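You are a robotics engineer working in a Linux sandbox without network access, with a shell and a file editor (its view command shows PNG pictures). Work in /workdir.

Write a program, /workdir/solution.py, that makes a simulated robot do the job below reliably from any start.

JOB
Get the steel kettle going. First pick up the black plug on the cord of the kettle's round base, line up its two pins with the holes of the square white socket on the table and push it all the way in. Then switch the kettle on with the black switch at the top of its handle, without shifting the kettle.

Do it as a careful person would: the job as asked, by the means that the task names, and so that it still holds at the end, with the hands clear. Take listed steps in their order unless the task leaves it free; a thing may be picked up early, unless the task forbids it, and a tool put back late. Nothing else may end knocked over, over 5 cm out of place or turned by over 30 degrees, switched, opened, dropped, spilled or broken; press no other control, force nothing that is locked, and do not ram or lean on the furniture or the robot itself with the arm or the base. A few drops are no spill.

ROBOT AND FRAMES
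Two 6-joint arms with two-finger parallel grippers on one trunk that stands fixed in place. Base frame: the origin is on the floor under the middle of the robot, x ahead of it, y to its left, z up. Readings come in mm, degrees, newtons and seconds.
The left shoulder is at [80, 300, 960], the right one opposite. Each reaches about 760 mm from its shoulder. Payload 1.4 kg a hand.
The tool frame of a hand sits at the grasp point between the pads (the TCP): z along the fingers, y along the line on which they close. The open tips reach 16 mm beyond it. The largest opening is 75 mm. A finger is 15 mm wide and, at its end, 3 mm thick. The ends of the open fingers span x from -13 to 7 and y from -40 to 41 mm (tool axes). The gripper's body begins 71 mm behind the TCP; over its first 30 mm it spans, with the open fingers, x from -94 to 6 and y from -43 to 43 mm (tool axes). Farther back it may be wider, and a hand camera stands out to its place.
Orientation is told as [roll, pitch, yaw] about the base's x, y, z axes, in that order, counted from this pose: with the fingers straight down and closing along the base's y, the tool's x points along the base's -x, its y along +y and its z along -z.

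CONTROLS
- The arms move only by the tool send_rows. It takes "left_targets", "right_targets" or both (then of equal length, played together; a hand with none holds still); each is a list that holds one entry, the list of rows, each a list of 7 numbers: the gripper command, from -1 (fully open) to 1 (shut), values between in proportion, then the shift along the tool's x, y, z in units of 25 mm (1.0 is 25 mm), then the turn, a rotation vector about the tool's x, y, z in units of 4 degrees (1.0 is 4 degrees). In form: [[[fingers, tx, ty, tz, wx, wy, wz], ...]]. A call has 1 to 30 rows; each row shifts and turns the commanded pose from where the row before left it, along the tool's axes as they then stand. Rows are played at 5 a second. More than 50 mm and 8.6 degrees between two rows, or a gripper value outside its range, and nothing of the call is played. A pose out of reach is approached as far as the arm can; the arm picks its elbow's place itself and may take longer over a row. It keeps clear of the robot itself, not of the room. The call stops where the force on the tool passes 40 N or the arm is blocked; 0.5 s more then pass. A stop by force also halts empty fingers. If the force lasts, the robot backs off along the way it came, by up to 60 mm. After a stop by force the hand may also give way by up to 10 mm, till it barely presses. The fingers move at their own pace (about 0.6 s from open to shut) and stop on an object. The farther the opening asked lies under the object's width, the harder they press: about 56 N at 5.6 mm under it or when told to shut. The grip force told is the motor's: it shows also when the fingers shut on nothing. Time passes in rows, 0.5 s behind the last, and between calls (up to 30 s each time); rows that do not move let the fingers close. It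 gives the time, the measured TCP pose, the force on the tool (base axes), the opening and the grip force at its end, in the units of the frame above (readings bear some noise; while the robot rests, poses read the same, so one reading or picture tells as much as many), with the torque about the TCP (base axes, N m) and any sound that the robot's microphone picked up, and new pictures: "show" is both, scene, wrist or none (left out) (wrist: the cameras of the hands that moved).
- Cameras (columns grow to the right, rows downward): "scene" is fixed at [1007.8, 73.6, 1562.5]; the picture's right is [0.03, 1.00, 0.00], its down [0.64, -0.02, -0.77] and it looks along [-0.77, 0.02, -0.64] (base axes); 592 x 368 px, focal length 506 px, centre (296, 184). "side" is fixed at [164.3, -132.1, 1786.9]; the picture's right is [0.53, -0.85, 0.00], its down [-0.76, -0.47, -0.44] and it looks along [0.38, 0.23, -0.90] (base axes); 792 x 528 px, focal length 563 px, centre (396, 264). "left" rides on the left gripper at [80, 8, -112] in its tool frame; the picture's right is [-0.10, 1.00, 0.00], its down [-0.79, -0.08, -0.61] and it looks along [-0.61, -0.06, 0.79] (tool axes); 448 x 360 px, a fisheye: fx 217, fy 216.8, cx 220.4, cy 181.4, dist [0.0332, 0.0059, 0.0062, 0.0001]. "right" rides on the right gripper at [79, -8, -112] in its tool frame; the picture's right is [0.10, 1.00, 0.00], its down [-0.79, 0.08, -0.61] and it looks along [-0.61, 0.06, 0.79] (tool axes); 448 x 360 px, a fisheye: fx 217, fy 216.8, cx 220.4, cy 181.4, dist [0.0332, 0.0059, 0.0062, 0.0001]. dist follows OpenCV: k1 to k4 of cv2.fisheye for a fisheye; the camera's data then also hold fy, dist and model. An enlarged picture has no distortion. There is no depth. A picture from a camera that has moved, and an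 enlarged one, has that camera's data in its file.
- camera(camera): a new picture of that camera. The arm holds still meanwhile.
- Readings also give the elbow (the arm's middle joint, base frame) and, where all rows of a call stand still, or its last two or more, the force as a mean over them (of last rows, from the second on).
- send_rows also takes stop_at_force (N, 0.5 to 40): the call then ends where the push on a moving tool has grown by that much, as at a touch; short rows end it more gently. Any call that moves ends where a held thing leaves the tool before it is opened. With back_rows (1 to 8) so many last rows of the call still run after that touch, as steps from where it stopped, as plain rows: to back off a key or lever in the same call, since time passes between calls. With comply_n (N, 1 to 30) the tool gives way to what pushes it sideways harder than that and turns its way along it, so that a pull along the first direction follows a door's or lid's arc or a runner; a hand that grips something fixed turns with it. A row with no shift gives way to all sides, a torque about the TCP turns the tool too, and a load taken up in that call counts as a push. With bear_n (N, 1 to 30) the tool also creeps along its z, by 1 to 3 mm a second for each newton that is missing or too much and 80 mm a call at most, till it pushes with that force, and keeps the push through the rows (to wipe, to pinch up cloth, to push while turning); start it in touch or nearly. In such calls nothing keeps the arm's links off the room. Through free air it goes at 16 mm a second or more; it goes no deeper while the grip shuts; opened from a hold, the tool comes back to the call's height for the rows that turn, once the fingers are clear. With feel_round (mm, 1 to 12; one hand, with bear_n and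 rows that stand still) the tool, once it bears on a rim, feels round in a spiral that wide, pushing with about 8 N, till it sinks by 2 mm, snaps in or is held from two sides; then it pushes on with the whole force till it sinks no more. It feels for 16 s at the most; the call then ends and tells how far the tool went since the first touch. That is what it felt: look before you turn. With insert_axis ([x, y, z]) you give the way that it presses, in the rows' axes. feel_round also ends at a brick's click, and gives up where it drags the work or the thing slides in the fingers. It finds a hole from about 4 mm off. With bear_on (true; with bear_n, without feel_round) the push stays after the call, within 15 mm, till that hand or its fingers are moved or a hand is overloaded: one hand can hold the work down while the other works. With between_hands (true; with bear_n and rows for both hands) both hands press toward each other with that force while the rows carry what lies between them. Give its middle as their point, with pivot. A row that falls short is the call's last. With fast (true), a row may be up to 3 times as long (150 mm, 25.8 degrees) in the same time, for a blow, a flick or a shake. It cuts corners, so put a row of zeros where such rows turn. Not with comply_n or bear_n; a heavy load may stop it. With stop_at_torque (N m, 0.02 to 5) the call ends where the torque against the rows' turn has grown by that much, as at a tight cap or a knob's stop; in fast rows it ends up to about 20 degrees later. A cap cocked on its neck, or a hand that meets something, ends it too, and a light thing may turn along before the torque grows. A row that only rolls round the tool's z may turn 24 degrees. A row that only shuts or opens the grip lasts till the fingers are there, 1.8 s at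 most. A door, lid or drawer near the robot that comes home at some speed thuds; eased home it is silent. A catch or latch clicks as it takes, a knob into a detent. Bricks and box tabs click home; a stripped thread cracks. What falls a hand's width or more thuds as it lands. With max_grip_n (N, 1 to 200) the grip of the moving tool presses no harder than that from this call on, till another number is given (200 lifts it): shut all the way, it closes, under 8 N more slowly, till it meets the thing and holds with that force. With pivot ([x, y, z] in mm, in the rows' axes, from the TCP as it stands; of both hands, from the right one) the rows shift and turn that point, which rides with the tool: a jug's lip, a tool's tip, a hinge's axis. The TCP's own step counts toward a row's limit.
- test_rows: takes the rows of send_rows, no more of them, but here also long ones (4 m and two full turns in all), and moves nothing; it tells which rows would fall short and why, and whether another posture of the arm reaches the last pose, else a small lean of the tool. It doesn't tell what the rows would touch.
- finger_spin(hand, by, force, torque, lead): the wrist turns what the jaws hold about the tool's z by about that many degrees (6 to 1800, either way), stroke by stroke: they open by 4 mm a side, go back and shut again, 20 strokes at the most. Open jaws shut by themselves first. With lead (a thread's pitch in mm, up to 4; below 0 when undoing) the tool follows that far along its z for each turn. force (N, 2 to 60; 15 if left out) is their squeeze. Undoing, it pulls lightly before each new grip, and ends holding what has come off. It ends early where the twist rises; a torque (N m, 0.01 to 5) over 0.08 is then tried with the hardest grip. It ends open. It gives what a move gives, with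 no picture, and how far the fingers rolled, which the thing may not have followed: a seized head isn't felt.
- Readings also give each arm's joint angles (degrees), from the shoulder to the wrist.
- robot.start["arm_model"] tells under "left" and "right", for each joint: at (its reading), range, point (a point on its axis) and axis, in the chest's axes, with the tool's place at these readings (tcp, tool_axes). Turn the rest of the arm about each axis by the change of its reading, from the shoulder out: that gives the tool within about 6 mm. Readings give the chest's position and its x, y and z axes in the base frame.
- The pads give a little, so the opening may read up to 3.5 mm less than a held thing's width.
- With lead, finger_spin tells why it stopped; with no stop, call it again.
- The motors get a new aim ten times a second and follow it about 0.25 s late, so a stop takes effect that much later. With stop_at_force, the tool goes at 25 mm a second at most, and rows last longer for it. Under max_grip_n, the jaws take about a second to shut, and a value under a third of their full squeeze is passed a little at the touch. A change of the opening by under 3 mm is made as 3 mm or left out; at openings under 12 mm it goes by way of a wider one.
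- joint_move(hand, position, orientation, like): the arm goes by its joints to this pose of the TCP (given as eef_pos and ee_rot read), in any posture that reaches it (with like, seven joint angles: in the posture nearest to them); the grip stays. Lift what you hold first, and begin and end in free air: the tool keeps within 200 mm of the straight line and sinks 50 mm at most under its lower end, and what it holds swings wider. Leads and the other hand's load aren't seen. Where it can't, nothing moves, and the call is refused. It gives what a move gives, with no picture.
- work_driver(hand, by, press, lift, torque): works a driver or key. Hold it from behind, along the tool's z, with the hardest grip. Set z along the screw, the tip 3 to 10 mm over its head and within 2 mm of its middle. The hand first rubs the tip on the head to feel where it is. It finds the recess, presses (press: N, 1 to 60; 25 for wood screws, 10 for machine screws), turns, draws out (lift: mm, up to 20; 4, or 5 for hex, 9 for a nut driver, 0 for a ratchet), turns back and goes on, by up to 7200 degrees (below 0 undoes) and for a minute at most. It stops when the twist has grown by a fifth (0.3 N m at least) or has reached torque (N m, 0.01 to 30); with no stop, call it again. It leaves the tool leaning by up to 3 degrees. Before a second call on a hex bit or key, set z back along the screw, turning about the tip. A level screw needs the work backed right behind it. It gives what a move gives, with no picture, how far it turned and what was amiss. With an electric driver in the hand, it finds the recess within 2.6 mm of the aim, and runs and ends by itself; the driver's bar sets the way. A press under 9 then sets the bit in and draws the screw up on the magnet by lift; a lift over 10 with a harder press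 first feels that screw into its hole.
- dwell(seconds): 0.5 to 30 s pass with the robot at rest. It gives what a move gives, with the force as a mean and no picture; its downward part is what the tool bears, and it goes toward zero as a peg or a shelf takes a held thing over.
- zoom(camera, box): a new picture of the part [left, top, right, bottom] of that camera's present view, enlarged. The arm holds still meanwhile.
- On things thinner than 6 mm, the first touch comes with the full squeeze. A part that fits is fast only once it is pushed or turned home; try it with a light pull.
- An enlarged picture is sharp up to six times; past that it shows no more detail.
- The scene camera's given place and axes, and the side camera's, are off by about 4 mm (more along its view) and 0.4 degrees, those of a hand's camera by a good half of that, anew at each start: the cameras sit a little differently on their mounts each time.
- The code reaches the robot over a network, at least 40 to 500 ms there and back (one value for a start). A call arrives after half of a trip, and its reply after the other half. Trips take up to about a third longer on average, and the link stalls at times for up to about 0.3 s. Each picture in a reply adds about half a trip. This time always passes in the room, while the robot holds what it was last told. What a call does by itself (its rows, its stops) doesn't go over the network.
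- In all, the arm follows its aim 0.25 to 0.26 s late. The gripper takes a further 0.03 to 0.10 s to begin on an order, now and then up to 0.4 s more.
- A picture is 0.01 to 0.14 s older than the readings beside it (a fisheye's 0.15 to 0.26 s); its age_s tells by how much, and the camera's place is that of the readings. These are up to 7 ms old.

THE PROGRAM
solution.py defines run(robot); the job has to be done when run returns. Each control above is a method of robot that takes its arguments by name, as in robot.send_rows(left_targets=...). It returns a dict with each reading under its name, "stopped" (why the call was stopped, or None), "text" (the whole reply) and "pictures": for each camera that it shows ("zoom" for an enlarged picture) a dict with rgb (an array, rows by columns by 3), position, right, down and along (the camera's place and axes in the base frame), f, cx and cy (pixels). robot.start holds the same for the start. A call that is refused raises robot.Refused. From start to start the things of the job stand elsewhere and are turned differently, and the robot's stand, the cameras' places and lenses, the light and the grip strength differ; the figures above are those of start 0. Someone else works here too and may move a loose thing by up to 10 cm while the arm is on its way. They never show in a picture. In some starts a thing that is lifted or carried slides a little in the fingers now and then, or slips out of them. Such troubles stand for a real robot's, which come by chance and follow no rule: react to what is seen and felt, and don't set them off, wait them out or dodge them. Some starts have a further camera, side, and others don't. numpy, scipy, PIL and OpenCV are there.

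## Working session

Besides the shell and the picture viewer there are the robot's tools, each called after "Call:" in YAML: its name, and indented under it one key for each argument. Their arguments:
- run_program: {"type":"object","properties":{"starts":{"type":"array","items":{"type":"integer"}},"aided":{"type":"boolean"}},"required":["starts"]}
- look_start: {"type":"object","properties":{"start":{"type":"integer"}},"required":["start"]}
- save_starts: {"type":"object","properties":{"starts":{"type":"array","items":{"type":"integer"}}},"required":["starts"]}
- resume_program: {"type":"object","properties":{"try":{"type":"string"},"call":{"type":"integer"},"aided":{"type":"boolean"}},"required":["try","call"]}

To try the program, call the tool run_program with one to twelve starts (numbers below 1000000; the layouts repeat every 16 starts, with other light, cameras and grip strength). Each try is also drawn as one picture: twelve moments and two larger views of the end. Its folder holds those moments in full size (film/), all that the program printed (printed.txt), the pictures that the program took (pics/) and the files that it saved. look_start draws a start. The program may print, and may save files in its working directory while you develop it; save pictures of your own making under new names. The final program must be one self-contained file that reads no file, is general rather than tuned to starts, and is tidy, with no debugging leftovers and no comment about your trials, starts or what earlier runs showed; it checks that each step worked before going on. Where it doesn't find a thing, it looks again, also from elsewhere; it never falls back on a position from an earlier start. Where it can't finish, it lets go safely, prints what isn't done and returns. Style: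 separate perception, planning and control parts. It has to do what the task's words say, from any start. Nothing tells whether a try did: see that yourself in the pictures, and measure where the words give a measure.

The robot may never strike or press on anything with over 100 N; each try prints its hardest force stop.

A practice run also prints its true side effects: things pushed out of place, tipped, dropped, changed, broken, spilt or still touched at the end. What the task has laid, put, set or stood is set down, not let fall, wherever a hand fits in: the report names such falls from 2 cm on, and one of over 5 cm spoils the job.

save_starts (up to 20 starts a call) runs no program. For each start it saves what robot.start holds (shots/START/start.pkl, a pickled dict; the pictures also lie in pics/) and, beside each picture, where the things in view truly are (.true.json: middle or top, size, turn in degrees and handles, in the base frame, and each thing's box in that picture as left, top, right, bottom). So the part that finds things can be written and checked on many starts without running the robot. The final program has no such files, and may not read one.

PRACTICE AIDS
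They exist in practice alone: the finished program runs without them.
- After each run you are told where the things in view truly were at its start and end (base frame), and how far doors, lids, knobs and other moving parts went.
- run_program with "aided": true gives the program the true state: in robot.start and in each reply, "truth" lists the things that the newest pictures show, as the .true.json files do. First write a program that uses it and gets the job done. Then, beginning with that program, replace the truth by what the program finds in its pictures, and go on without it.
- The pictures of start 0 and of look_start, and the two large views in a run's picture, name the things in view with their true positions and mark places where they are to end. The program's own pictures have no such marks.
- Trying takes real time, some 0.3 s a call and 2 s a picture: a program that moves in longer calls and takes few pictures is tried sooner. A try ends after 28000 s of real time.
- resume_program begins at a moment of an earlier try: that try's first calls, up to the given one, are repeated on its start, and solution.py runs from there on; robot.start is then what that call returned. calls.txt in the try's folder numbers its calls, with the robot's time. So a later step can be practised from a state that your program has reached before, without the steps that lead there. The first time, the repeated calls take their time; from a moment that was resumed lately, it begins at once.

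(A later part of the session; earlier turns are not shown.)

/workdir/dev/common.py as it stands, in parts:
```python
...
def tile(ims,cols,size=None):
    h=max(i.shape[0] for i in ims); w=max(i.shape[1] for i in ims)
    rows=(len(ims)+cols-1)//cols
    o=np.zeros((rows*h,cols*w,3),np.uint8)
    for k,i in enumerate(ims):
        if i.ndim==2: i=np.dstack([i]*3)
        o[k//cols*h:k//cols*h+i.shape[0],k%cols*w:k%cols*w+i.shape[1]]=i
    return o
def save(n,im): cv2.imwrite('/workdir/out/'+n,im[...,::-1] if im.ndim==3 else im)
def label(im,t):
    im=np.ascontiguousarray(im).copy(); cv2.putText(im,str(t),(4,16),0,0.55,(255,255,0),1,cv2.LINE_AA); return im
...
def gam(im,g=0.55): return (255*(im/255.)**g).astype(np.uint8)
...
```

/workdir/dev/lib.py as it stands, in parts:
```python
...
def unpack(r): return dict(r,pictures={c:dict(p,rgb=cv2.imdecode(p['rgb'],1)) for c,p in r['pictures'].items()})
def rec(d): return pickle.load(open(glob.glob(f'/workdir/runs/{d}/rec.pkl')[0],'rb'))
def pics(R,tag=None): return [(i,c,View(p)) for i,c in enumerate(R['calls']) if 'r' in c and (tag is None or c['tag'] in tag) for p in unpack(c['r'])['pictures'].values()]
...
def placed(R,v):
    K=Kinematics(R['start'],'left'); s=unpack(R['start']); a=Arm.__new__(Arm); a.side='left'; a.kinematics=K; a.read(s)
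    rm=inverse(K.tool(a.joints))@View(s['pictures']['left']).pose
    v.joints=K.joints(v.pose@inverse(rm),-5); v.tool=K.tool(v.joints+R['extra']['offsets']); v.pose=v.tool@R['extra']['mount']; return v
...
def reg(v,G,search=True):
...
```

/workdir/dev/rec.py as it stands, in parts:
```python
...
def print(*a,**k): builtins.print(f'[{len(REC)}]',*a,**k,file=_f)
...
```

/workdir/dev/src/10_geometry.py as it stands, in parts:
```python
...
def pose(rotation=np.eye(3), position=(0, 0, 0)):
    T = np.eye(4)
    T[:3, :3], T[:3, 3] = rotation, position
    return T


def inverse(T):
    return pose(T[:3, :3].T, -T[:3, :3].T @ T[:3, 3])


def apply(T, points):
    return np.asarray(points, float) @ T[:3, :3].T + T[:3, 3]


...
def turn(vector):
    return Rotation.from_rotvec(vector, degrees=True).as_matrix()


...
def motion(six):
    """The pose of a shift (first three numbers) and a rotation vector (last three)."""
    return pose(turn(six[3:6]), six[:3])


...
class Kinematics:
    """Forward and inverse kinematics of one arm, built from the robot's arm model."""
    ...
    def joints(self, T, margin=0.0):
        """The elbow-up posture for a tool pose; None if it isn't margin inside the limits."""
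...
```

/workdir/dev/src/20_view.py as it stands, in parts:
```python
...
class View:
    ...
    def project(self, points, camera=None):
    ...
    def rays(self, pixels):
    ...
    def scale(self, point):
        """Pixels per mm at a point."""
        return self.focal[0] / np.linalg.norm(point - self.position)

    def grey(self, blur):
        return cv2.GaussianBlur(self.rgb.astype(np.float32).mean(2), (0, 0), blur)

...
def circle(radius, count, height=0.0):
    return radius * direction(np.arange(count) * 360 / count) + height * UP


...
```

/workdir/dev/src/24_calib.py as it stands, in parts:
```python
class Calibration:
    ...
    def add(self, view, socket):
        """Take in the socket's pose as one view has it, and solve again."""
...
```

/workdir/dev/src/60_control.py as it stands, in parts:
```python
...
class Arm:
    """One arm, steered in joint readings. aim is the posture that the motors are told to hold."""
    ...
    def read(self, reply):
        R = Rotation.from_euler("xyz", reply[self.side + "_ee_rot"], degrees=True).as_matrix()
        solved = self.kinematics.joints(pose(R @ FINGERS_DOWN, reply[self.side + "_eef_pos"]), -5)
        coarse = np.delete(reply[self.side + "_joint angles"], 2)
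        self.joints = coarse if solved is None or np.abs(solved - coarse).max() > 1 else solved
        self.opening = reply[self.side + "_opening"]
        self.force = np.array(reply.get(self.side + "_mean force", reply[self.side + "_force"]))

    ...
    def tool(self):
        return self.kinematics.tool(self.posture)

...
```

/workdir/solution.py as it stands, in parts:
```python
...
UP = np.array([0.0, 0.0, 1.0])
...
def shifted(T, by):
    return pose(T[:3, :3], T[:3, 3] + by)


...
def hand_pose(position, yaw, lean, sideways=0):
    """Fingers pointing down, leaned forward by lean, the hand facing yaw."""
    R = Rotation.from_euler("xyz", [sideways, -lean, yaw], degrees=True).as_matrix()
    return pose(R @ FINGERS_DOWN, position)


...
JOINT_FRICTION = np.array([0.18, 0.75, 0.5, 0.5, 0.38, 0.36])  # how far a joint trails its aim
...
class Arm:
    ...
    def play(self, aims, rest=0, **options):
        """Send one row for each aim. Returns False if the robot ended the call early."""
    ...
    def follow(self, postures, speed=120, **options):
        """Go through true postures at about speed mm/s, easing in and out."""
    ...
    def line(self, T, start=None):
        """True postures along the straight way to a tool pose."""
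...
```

View /workdir/out/a.png

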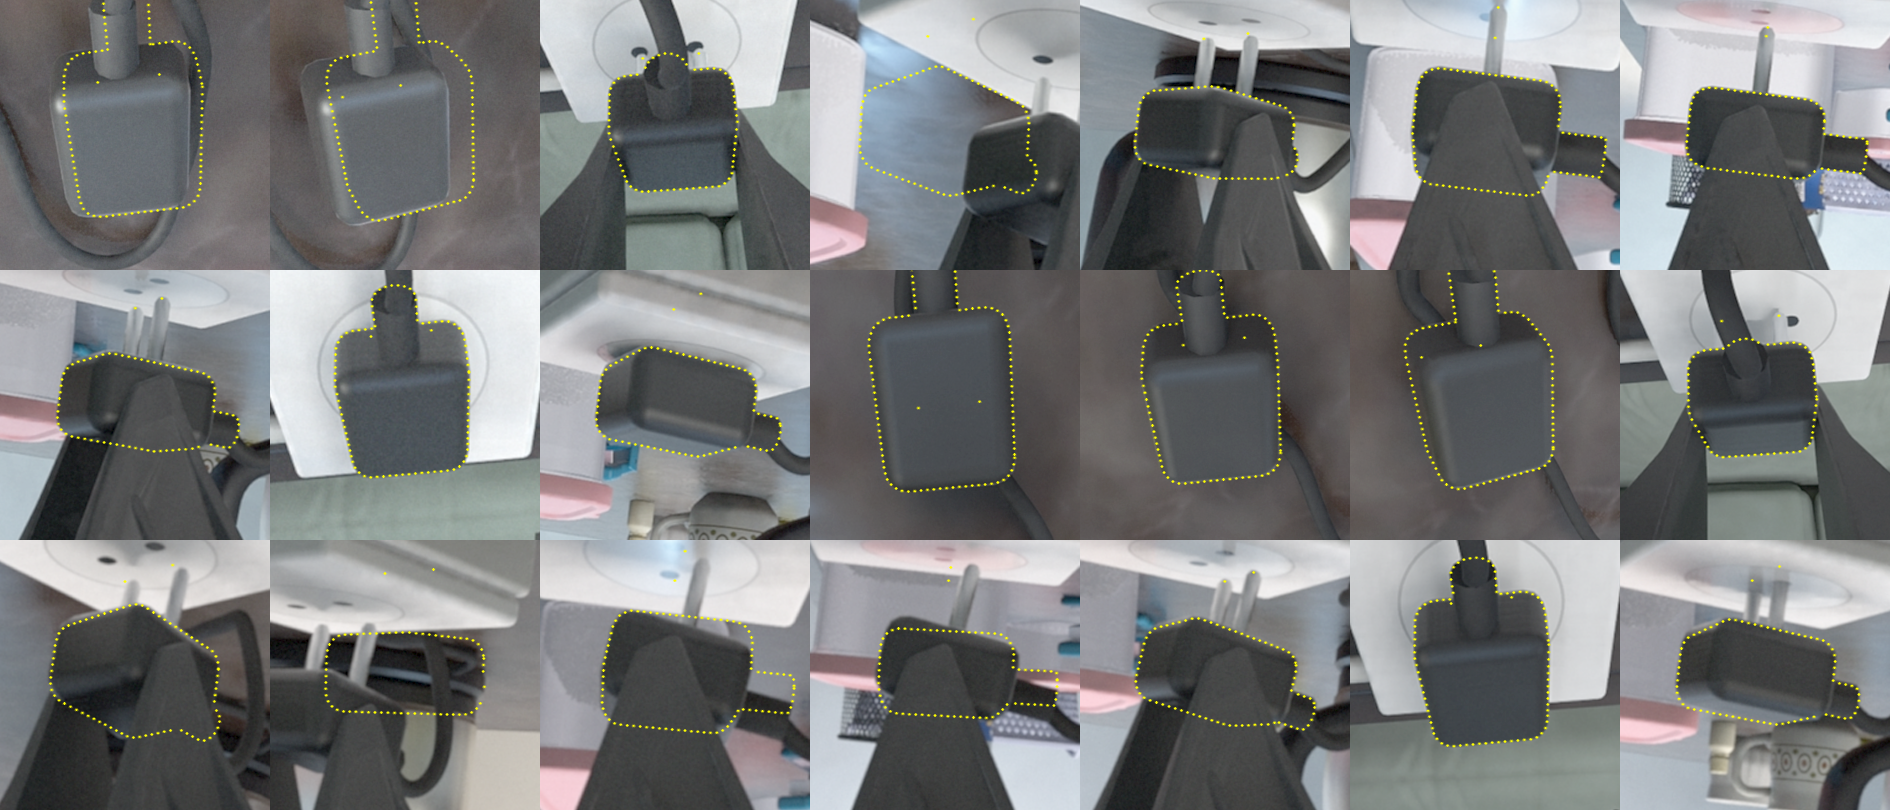

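```bash
cd /workdir/dev; cat >> lib.py <<'E'
def track(R):
    s=unpack(R['start']); K=Kinematics(s,'left'); a=Arm.__new__(Arm); a.side='left'; a.kinematics=K; a.read(s); T=K.tool(a.joints); L=[]
    for i,c in enumerate(R['calls']):
        if 'left_targets' in c['kw'] and 'r' in c:
            for row in c['kw']['left_targets'][0]: T=T@motion(np.array(row[1:])*(25,25,25,4,4,4))
            a.read(c['r'])
            if c['r']['stopped']: T=K.tool(a.joints)
            L.append((i,c['tag'],K.joints(T),a.joints.copy()))
    return K,L
def plot(series,w=900,h=200,title=''):
    im=np.full((h,w,3),255,np.uint8); A=np.concatenate(series); lo,hi=A.min(),A.max()+1e-9
    for s,col in zip(series,((255,0,0),(0,0,255),(0,160,0),(0,0,0),(200,0,200))):
        p=np.c_[np.linspace(8,w-8,len(s)),h-8-(np.array(s)-lo)/(hi-lo)*(h-26)].astype(np.int32); cv2.polylines(im,[p],False,col,1,cv2.LINE_AA)
        for q in p: cv2.circle(im,tuple(map(int,q)),2,col,-1)
    cv2.putText(im,f'{title} {lo:.2f}..{hi:.2f}',(4,12),0,.4,(0,0,0)); im[-1]=0; im[:,-1]=0; return im
E
cat > t.py <<'E'
from lib import *
ims=[]
D=[[l for l in track(rec(d))[1] if l[1] in('steps','peck')][:-1] for d in ('010_start7','010_start8')]
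for j in range(6):
    for L in D: ims.append(plot([[l[2][j] for l in L],[l[3][j] for l in L]],800,170,f'J{j+1}'))
save('a.png',tile(ims,2))
E
python3 t.py
```

```text
(no output)
```

View /workdir/out/a.png

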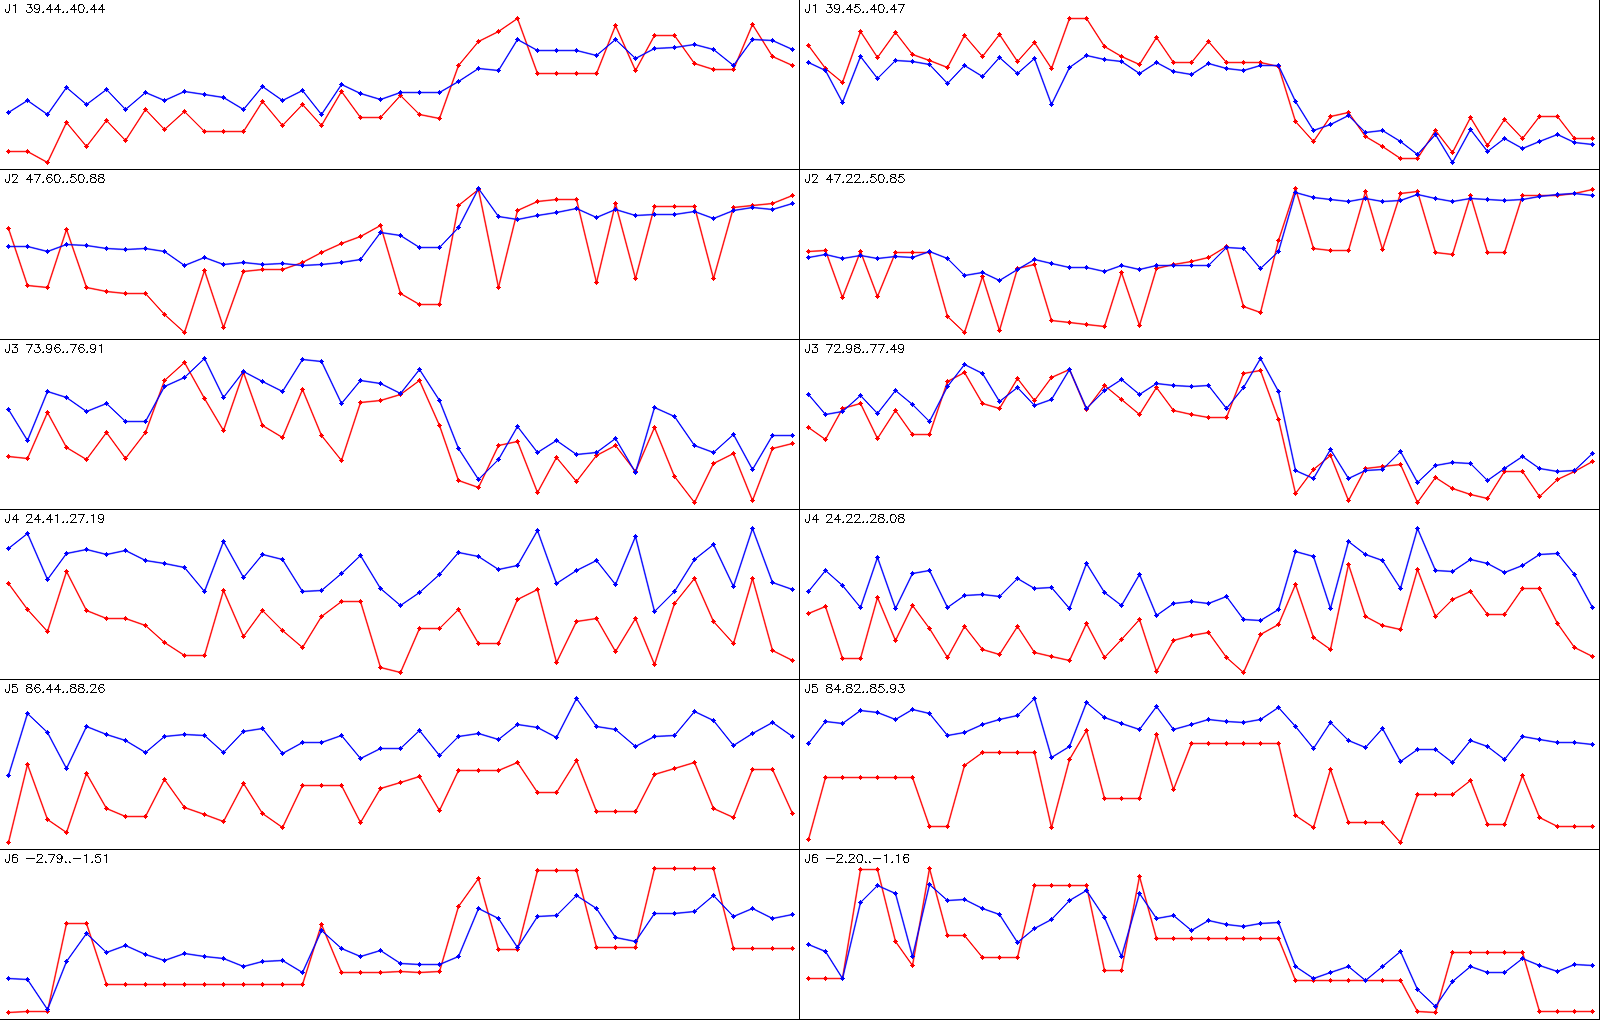

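```bash
cd /workdir/dev; cat > t.py <<'E'
from lib import *
R=rec('010_start7'); K,L=track(R)
D=[]
for i,tag,aim,q in L:
    c=np.delete(R['calls'][i]['r']['left_joint angles'],2); D.append(q-c)
    if tag=='steps' and i<90: print(i,aim,c,q-c)
print(np.mean(D,0),np.std(D,0))
S=R['extra']['S']
for i,c,v in pics(R,('over','steps','peck')):
    if c['name']=='zoom' and c['kw']['camera']=='left':
        v=placed(R,v); l=[l for l in L if l[0]<i][-1]; cq=np.delete(R['calls'][l[0]]['r']['left_joint angles'],2); tool=v.tool; M,sh=reg(v,S,False)
        real=S@v.pose@inverse(R['extra']['mount'])
        print(i,v.joints-l[3],'real-read',real[:3,3]-tool[:3,3],'real-coarse',real[:3,3]-K.tool(cq+R['extra']['offsets'])[:3,3],K.joints(real)-v.joints-R['extra']['offsets'])
for i in range(50,67):
    r=R['calls'][i]['r']
    if 'left_eef_pos' in r: print(i,R['calls'][i]['name'],r['time_s'],r['left_eef_pos'],r['left_ee_rot'],r['left_joint angles'],r['chest position'])
E
python3 t.py
```

```text
67 [39.51 49.96 74.89 26.13 86.44 -2.79] [39.8 49.6 75.8 26.8 87.3 -2.4] [-0.02 -0.06  0.06 -0.01 -0.02 -0.09]
68 [39.51 48.67 74.85 25.62 87.42 -2.79] [39.9 49.5 75.2 27.2 88.  -2.5] [-0.03  0.05  0.02 -0.12  0.06  0.  ]
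69 [39.44 48.61 75.78 25.19 86.73 -2.79] [39.8 49.5 76.1 26.3 87.9 -2.7] [-0.04 -0.05  0.12 -0.1  -0.08 -0.07]
70 [39.71 49.94 75.07 26.35 86.56 -2.01] [40.  49.6 76.1 26.7 87.4 -2.3] [-0.04 -0.01 -0.01 -0.   -0.03 -0.04]
72 [39.55 48.61 74.83 25.6  87.31 -2.01] [39.9 49.5 75.9 26.7 87.9 -2.1] [-0.06  0.07 -0.08  0.08 -0.01  0.01]
73 [39.73 48.52 75.39 25.45 86.86 -2.54] [39.9 49.5 75.9 26.8 87.9 -2.2] [ 0.04  0.    0.08 -0.12 -0.1  -0.06]
74 [39.59 48.49 74.84 25.45 86.76 -2.54] [39.8 49.5 75.6 26.7 87.7 -2.2] [ 0.   -0.01  0.01  0.06  0.02 -0.  ]
75 [39.8  48.49 75.38 25.31 86.76 -2.54] [39.9 49.5 75.6 26.6 87.6 -2.2] [ 0.02  0.    0.01 -0.04 -0.03 -0.07]
77 [39.66 48.01 76.46 24.99 87.23 -2.54] [39.9 49.4 76.3 26.5 87.8 -2.3] [-0.04  0.03  0.03  0.01 -0.03 -0.03]
78 [39.79 47.6  76.81 24.73 86.87 -2.54] [39.9 49.2 76.4 26.5 87.8 -2.3] [ 0.03 -0.07  0.12 -0.08 -0.01  0.03]
80 [39.65 49.   76.07 24.73 86.78 -2.54] [39.9 49.2 76.9 26.  87.8 -2.3] [ 0.    0.09  0.01 -0.04 -0.01  0.  ]
81 [39.65 47.71 75.43 25.99 86.7  -2.54] [39.9 49.1 76.1 26.9 87.6 -2.3] [-0.02  0.05 -0.    0.03 -0.02 -0.02]
82 [39.65 48.97 76.61 25.1  87.18 -2.54] [39.8 49.2 76.6 26.3 87.8 -2.4] [ 0.   -0.01  0.04 -0.06  0.04  0.02]
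83 [39.86 49.03 75.53 25.59 86.8  -2.54] [40.  49.2 76.4 26.6 87.8 -2.3] [-0.04 -0.05  0.03  0.08  0.07 -0.04]
85 [39.69 49.03 75.29 25.22 86.63 -2.54] [39.9 49.2 76.1 26.6 87.6 -2.3] [-0.04 -0.03  0.11 -0.01 -0.04 -0.03]
87 [39.83 49.19 76.27 24.89 87.16 -2.54] [39.9 49.2 76.7 26.1 87.6 -2.5] [ 0.03 -0.08  0.18 -0.13  0.1   0.06]
88 [39.69 49.41 75.31 25.49 87.16 -2.01] [39.8 49.2 76.7 26.1 87.7 -2.1] [-0.04 -0.06  0.14 -0.12  0.    0.04]
89 [39.93 49.61 74.81 25.77 87.16 -2.43] [40.  49.2 75.9 26.4 87.8 -2.2] [-0.03 -0.03  0.08 -0.09 -0.01 -0.02]
[-0.01 -0.01  0.04 -0.02 -0.01 -0.01] [0.03 0.04 0.07 0.06 0.04 0.04]
51 [-0.02  0.01  0.04 -0.08  0.03 -0.02] real-read [ 0.02  0.64 -1.11] real-coarse [ 0.08  0.61 -1.35] [ 0.    0.26 -0.29  0.34  0.17 -0.09]
71 [-0.09 -0.04  0.05 -0.07  0.06  0.01] real-read [ 0.25  0.54 -0.73] real-coarse [ 1.24  1.43 -0.44] [ 0.    0.23 -0.31  0.32  0.21 -0.06]
76 [-0.02 -0.01  0.03 -0.03  0.11  0.02] real-read [ 0.17  1.11 -1.37] real-coarse [ 0.48  1.32 -1.41] [-0.04  0.23 -0.17  0.23  0.21 -0.01]
79 [-0.01  0.03 -0.07  0.06  0.07 -0.01] real-read [ 0.37  1.18 -1.63] real-coarse [ 0.32  1.24 -1.49] [-0.07  0.31 -0.27  0.29  0.17 -0.01]
84 [-0.03  0.    0.06 -0.1   0.01 -0.04] real-read [ 0.55  1.17 -0.98] real-coarse [ 0.9   2.08 -1.02] [-0.07  0.24 -0.28  0.31  0.23  0.01]
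86 [-0.01  0.01 -0.07  0.03  0.05 -0.03] real-read [-0.02  0.77 -1.  ] real-coarse [ 0.1   1.37 -1.11] [ 0.    0.19 -0.18  0.25  0.22  0.  ]
91 [-0.05  0.04 -0.03 -0.02  0.07 -0.03] real-read [ 0.31  0.87 -0.46] real-coarse [ 0.78  1.2  -0.42] [-0.03  0.18 -0.3   0.37  0.2  -0.  ]
96 [-0.05 -0.01  0.1  -0.07  0.07 -0.01] real-read [ 0.2   0.82 -1.46] real-coarse [-0.03  1.46 -2.31] [-0.03  0.3  -0.29  0.29  0.18 -0.03]
115 [ 0.   -0.03  0.06 -0.08  0.12  0.03] real-read [-0.08  0.49 -0.66] real-coarse [-0.41  1.02 -1.48] [ 0.04  0.19 -0.27  0.34  0.24 -0.01]
121 [-0.03  0.11 -0.07  0.01  0.03 -0.03] real-read [0.97 0.67 0.24] real-coarse [1.05 0.92 0.  ] [-0.07  0.14 -0.35  0.32  0.2  -0.  ]
50 send_rows 88.2 [462.5, -44.4, 805.9] [-1.1, -28.2, -42.4] [40.0, 49.5, 0.0, 75.9, 26.5, 87.8, -2.1] [0.1, -0.1, 960.1]
52 send_rows 94.3 [462.5, -44.4, 805.9] [-1.1, -28.2, -42.4] [40.0, 49.5, 0.0, 75.9, 26.5, 87.8, -2.1] [0.1, -0.1, 960.1]
55 send_rows 97.3 [462.5, -44.4, 805.9] [-1.1, -28.2, -42.4] [40.0, 49.5, 0.0, 75.9, 26.5, 87.8, -2.1] [0.1, -0.1, 960.1]
58 send_rows 101.7 [462.5, -44.4, 805.9] [-1.1, -28.2, -42.4] [40.0, 49.5, 0.0, 75.9, 26.5, 87.8, -2.1] [0.1, -0.1, 960.1]
61 send_rows 104.6 [462.5, -44.4, 805.9] [-1.1, -28.2, -42.4] [40.0, 49.5, 0.0, 75.9, 26.5, 87.8, -2.1] [0.1, -0.1, 960.1]
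64 send_rows 107.9 [462.5, -44.4, 805.9] [-1.1, -28.2, -42.4] [40.0, 49.5, 0.0, 75.9, 26.5, 87.8, -2.1] [0.1, -0.1, 960.1]
```

```bash
cd /workdir/dev; cat > e5.py <<'E'

def run(robot):
    arm=Arm(robot,'left'); K=arm.kinematics
    T=arm.tool
    arm.follow(arm.line(shifted(T,22*UP)),40); arm.follow(arm.line(hand_pose(T[:3,3]+70*UP,0,12)),60)
    arm.follow(arm.line(hand_pose(np.r_[T[:2,3],1010],0,25)))
    arm.follow(arm.line(hand_pose([400,50,1010],-45,25))); arm.follow(arm.line(hand_pose([462,-44,840],-45,27)))
    TAG[0]='rest'
    for k in range(8): arm.play([],rest=1)
    for k in range(4): arm.play([],rest=20)
    TAG[0]='ramp'; d=np.array([.04,.12,.1,.1,.08,.08])
    for s in [1]*20+[-1]*25+[1]*22: arm.play([arm.aim+s*d])
    TAG[0]='jump'
    for s in (-1,1,-1,1):
        arm.play(np.linspace(arm.aim,arm.aim+s*d*14,4)[1:])
        for k in range(4): arm.play([],rest=1)
    TAG[0]='one'
    for j in range(5):
        for s in (-1,1):
            a=arm.aim.copy(); a[j]+=s*d[j]*16; arm.play(np.linspace(arm.aim,a,4)[1:]); arm.play([],rest=3)
    TAG[0]='dither'; a0=arm.aim.copy()
    for s in (0,0,2,4,2,0,-2,0,1,0):
        a=a0+s*d; arm.play([a+JOINT_FRICTION*1.5*(1-k/24)*(1,0,-1,0)[k%4] for k in range(25)]); arm.play([],rest=3)
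E
cat src/[1-6]*.py e5.py rec.py > ../solution.py; python3 mock.py 7
```

```text
(no output)
```

Call:
run_program:
  starts: [7]
  aided: true

```text
start 7: the program ran to its end; ended at 233 s after 144 calls; force stops 0; side effects: none; picture: runs/011_start7/film.png
truly, at the start (base frame, mm): kettle base plug middle [415.0, 187.0, 741.0], turned -131.0 degrees; socket middle [467.0, -42.0, 746.0], turned -135.0 degrees; kettle switch middle [508.0, 270.0, 922.0], turned to -0.0 degrees (shut 0.0, open 12.0); kettle lid middle [440.0, 338.0, 923.0], turned to -0.0 degrees (shut 0.0, open 85.0); steel kettle middle [454.0, 324.0, 831.0], turned -45.0 degrees; teaspoon middle [253.0, 284.0, 727.0], turned -129.0 degrees; kettle base middle [438.0, 339.0, 733.0], turned -135.0 degrees; kettle base cord middle [405.0, 190.0, 729.0]; sponge middle [202.0, 159.0, 736.0]; small purple bottle cap middle [499.0, 506.0, 786.0], turned -135.0 degrees; small purple bottle middle [499.0, 506.0, 755.0], turned -135.0 degrees; small blue stapler arm middle [633.0, 273.0, 741.0], turned to -0.0 degrees (shut 0.0, open 13.0); small blue stapler middle [633.0, 272.0, 730.0], turned -100.0 degrees; sugar box lid middle [598.0, 81.0, 786.0], turned -127.0 degrees; sugar box middle [598.0, 81.0, 754.0], turned -127.0 degrees; black mesh pen cup middle [711.0, 194.0, 769.0], turned -135.0 degrees
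truly, at the end (base frame, mm): kettle base plug middle [415.0, 187.0, 741.0], turned -131.0 degrees; socket middle [467.0, -42.0, 746.0], turned -135.0 degrees; kettle switch middle [508.0, 270.0, 922.0], turned to -0.0 degrees (shut 0.0, open 12.0); sugar box lid middle [598.0, 81.0, 786.0], turned -127.0 degrees; sugar box middle [598.0, 81.0, 754.0], turned -127.0 degrees; kettle base cord middle [405.0, 190.0, 729.0]; sponge middle [202.0, 159.0, 736.0]; black mesh pen cup middle [711.0, 194.0, 769.0], turned -135.0 degrees; steel kettle middle [454.0, 324.0, 831.0], turned -45.0 degrees; small blue stapler arm middle [633.0, 273.0, 741.0], turned to -0.0 degrees (shut 0.0, open 13.0); small blue stapler middle [633.0, 272.0, 730.0], turned -100.0 degrees; teaspoon middle [253.0, 284.0, 727.0], turned -129.0 degrees; kettle base middle [438.0, 339.0, 733.0], turned -135.0 degrees; kettle lid middle [440.0, 338.0, 923.0], turned to -0.0 degrees (shut 0.0, open 85.0)
truly, parts that move: kettle switch turns from 0 (shut) to 12 (open) degrees: -0 at the start, -0 to -0 on the way, -0 at the end; kettle lid turns from 0 (shut) to 85 (open) degrees: -0 at the start, -0 to -0 on the way, -0 at the end; small blue stapler arm turns from 0 (shut) to 13 (open) degrees: -0 at the start, -0 to -0 on the way, -0 at the end
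```

```bash
cd /workdir/dev; cat > t.py <<'E'
from lib import *
L=track(rec('011_start7'))[1][4:]
save('a.png',tile([plot([[l[2][j] for l in L],[l[3][j] for l in L]],1600,170,f'J{j+1}') for j in range(6)],1))
E
python3 t.py
```

```text
(no output)
```

View /workdir/out/a.png

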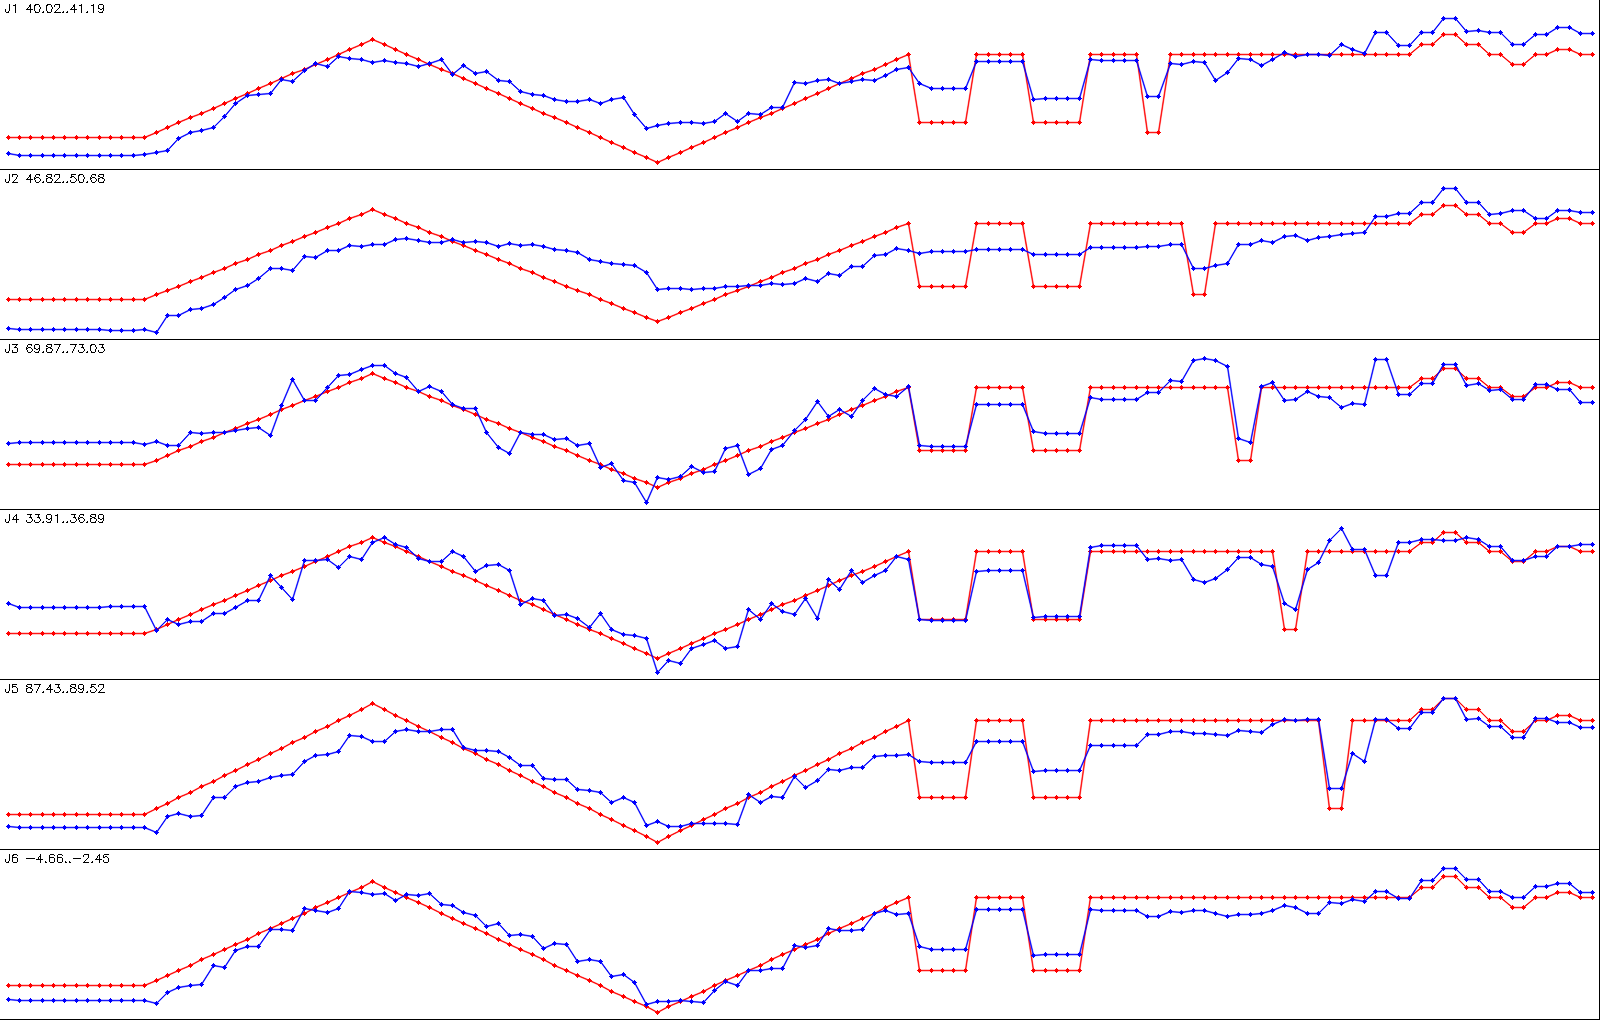

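```bash
cd /workdir/dev; cat > t.py <<'E'
from lib import *
ims=[]
for d in ('010_start7','010_start8'):
  R=rec(d); z=lambda t:[p for p in pics(R,(t,)) if p[1]['name']=='zoom']; P=z('switch')+z('press')[-1:]+z('after')[:4]
  if d[-1]=='8': P=P[0:1]+P[3:4]
  ims+=[label(gam(cv2.resize(v.rgb,(300,int(300*v.size[1]/v.size[0])),interpolation=cv2.INTER_AREA)[:300],.75),f"{i} {c['tag']}") for i,c,v in P]
save('a.png',tile(ims[:30],6))
E
python3 t.py
```

```text
(no output)
```

View /workdir/out/a.png

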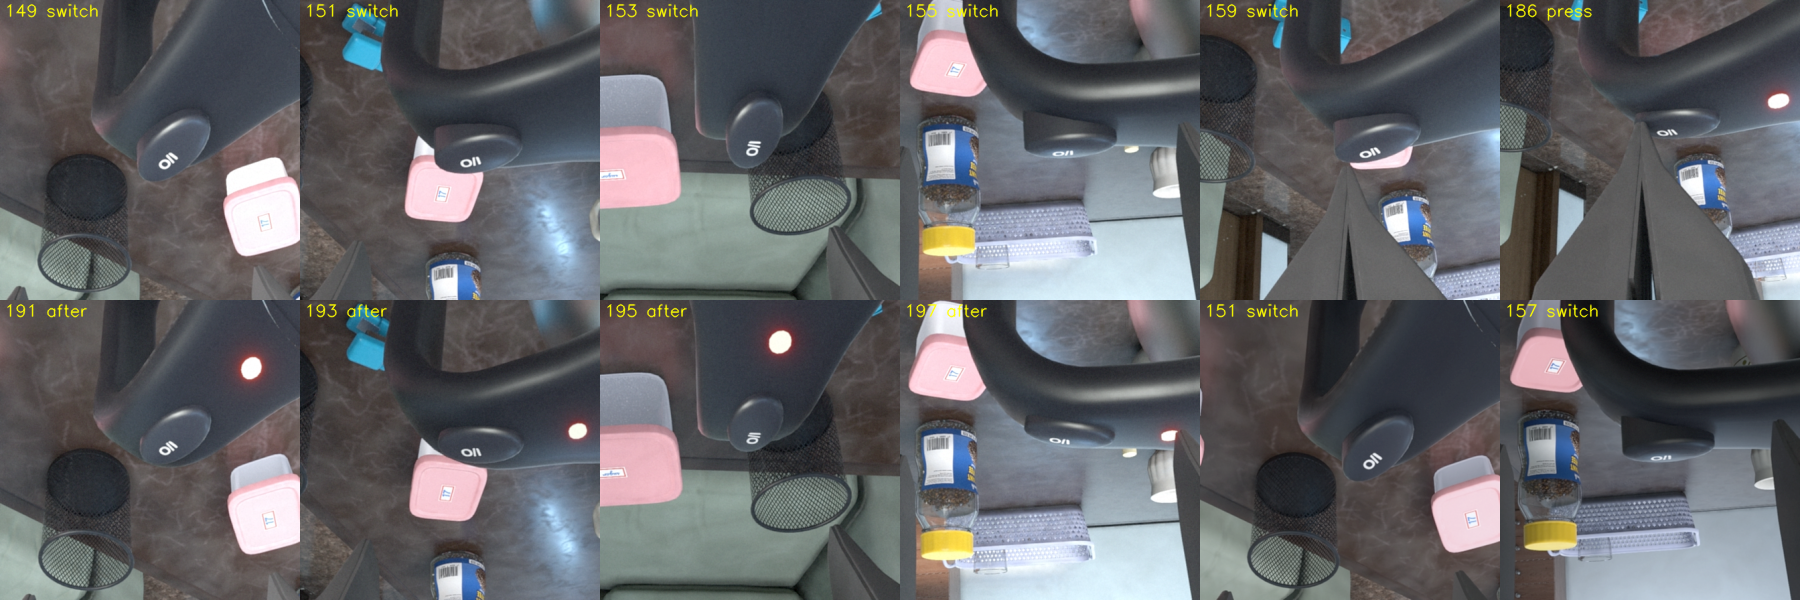

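```bash
cd /workdir/dev; cat > t.py <<'E'
from lib import *
ims=[]
def tri(vs,ps):
    A=[np.eye(3)-np.outer(r,r) for r in [v.rays(p) for v,p in zip(vs,ps)]]; X=np.linalg.solve(sum(A),sum(a@v.position for a,v in zip(A,vs))); return X,[round(np.linalg.norm(a@(X-v.position)),1) for a,v in zip(A,vs)]
for d in ('010_start7','010_start8'):
  R=rec(d); Kt=R['extra']['E']@pose(turn(-45*UP),(438.5,339.5,720))
  for tag,nm,p in (('switch','mark',(102,0,210)),('after','mark',(102,0,204)),('after','lamp',(66,0,206))):
    vs=[placed(R,v) for i,c,v in pics(R,(tag,)) if c['name']=='zoom'][:3]; ps=[]
    for v in vs:
        X=apply(Kt,p); u=v.project(X); y,x=np.nonzero(v.grey(.5)>170); ok=np.hypot(x-u[0],y-u[1])<5.5*v.scale(X); ps.append((x[ok].mean()+.5,y[ok].mean()+.5)); n=ok.sum()/v.scale(X)**2
    X,e=tri(vs[::2],ps[::2]); print(d,tag,nm,apply(inverse(Kt),X),e,n)
E
python3 t.py 2>&1 | grep -v -i -e warn -e ret
```

```text
  X=apply(Kt,p); u=v.project(X); y,x=np.nonzero(v.grey(.5)>170); ok=np.hypot(x-u[0],y-u[1])<5.5*v.scale(X); ps.append((x[ok].mean()+.5,y[ok].mean()+.5)); n=ok.sum()/v.scale(X)**2
010_start7 switch mark [ 99.4    2.05 209.03] [np.float64(0.2), np.float64(0.2)] 6.342115682181335
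010_start7 after mark [ 99.97   2.68 202.73] [np.float64(0.3), np.float64(0.3)] 4.863181004982407
010_start7 after lamp [ 62.23   1.55 205.4 ] [np.float64(0.3), np.float64(0.3)] 1.4169971755501596
010_start8 switch mark [ 99.41   3.31 208.9 ] [np.float64(0.6), np.float64(0.6)] 0.8734423195455344
010_start8 after mark [100.48   3.63 202.05] [np.float64(0.7), np.float64(0.7)] 0.6530447920989244
010_start8 after lamp [nan nan nan] [np.float64(nan), np.float64(nan)] 0.0
```

```bash
cd /workdir/dev; cat > t.py <<'E'
from lib import *
seen=set()
for f in sorted(glob.glob('../runs/*/rec.pkl')):
  R=rec(f.split('/')[2])
  for i,c in enumerate(R['calls']):
    for l in c.get('r',{}).get('text','').splitlines():
        if not l.startswith(('left','right','time_s','chest')) and l[:30] not in seen and 'times;' not in l: seen.add(l[:30]); print(f,i,l[:420],c['r']['stopped'],[k for k in c['r'] if not k.startswith(('left','right','chest'))])
E
python3 t.py | head -20; grep -h -i -o ".\{80\}short.\{200\}" ../runs/*/printed.txt ../runs/*/log.txt ../runs/*/calls.txt | head -4
```

```text
../runs/007_start5/rec.pkl 3 taken None ['stopped', 'text', 'taken', 'truth', 'pictures']
../runs/009_start13/rec.pkl 50 stopped in row 9 (left hand): the held thing left the tool; the commanded pose is now the measured one stopped in row 9 (left hand): the held thing left the tool; the commanded pose is now the measured one ['stopped', 'text', 'time_s', 'stopped in row 9 (left hand)', 'truth', 'pictures']
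../runs/009_start7/rec.pkl 100 the left tool went since the first touch: [1.5, -0.3, -0.1] None ['stopped', 'text', 'time_s', 'the left tool went since the first touch', 'truth', 'pictures']
../runs/010_start7/rec.pkl 135 heard: snap None ['stopped', 'text', 'time_s', 'heard', 'truth', 'pictures']
```

```bash
cd /workdir/dev; cat > t.py <<'E'
from lib import *
import re
for f in sorted(glob.glob('../runs/*/log.pkl')):
    b=open(f,'rb').read()
    for m in set(re.findall(rb'[ -~]{0,120}(?:short|reach)[ -~]{0,260}',b)): print(f,m)
for f in sorted(glob.glob('../runs/*/rec.pkl')):
    R=rec(f.split('/')[2]); K,L=track(R)
    bad=[(i,tag) for i,tag,a,q in L if a is None or np.abs(a-q).max()>5 and tag!='push']
    print(f,bad[:3])
R=rec('010_start7'); print(R['calls'][135]['r']['heard'])
E
python3 t.py | cut -c1-500 | head -20; grep -h -i "short\|reach" ../runs/*/printed.txt | cut -c1-600 | head -3
```

```text
../runs/005_start30/log.pkl b'left hand out of reach, approached as far as the arm can: row 1 (row 1: joint 4 at its end (1 is at the shoulder); short by 5.0 mm and 5.0 degrees)'
../runs/005_start30/log.pkl b'Yrow 1 (row 1: joint 4 at its end (1 is at the shoulder); short by 5.0 mm and 5.0 degrees)'
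../runs/005_start30/log.pkl b'8left hand out of reach, approached as far as the arm can'
../runs/006_start5/rec.pkl []
../runs/006_start7/rec.pkl []
../runs/007_start5/rec.pkl [(52, 'held'), (58, 'over'), (59, 'over')]
../runs/007_start7/rec.pkl []
../runs/008_start13/rec.pkl []
../runs/008_start5/rec.pkl []
../runs/009_start13/rec.pkl []
../runs/009_start5/rec.pkl []
../runs/009_start7/rec.pkl []
../runs/010_start7/rec.pkl []
../runs/010_start8/rec.pkl []
../runs/011_start7/rec.pkl []
snap
    raise Failure("a straight move is out of reach")
<run_path>.Failure: a straight move is out of reach
    raise Failure("a straight move is out of reach")
```

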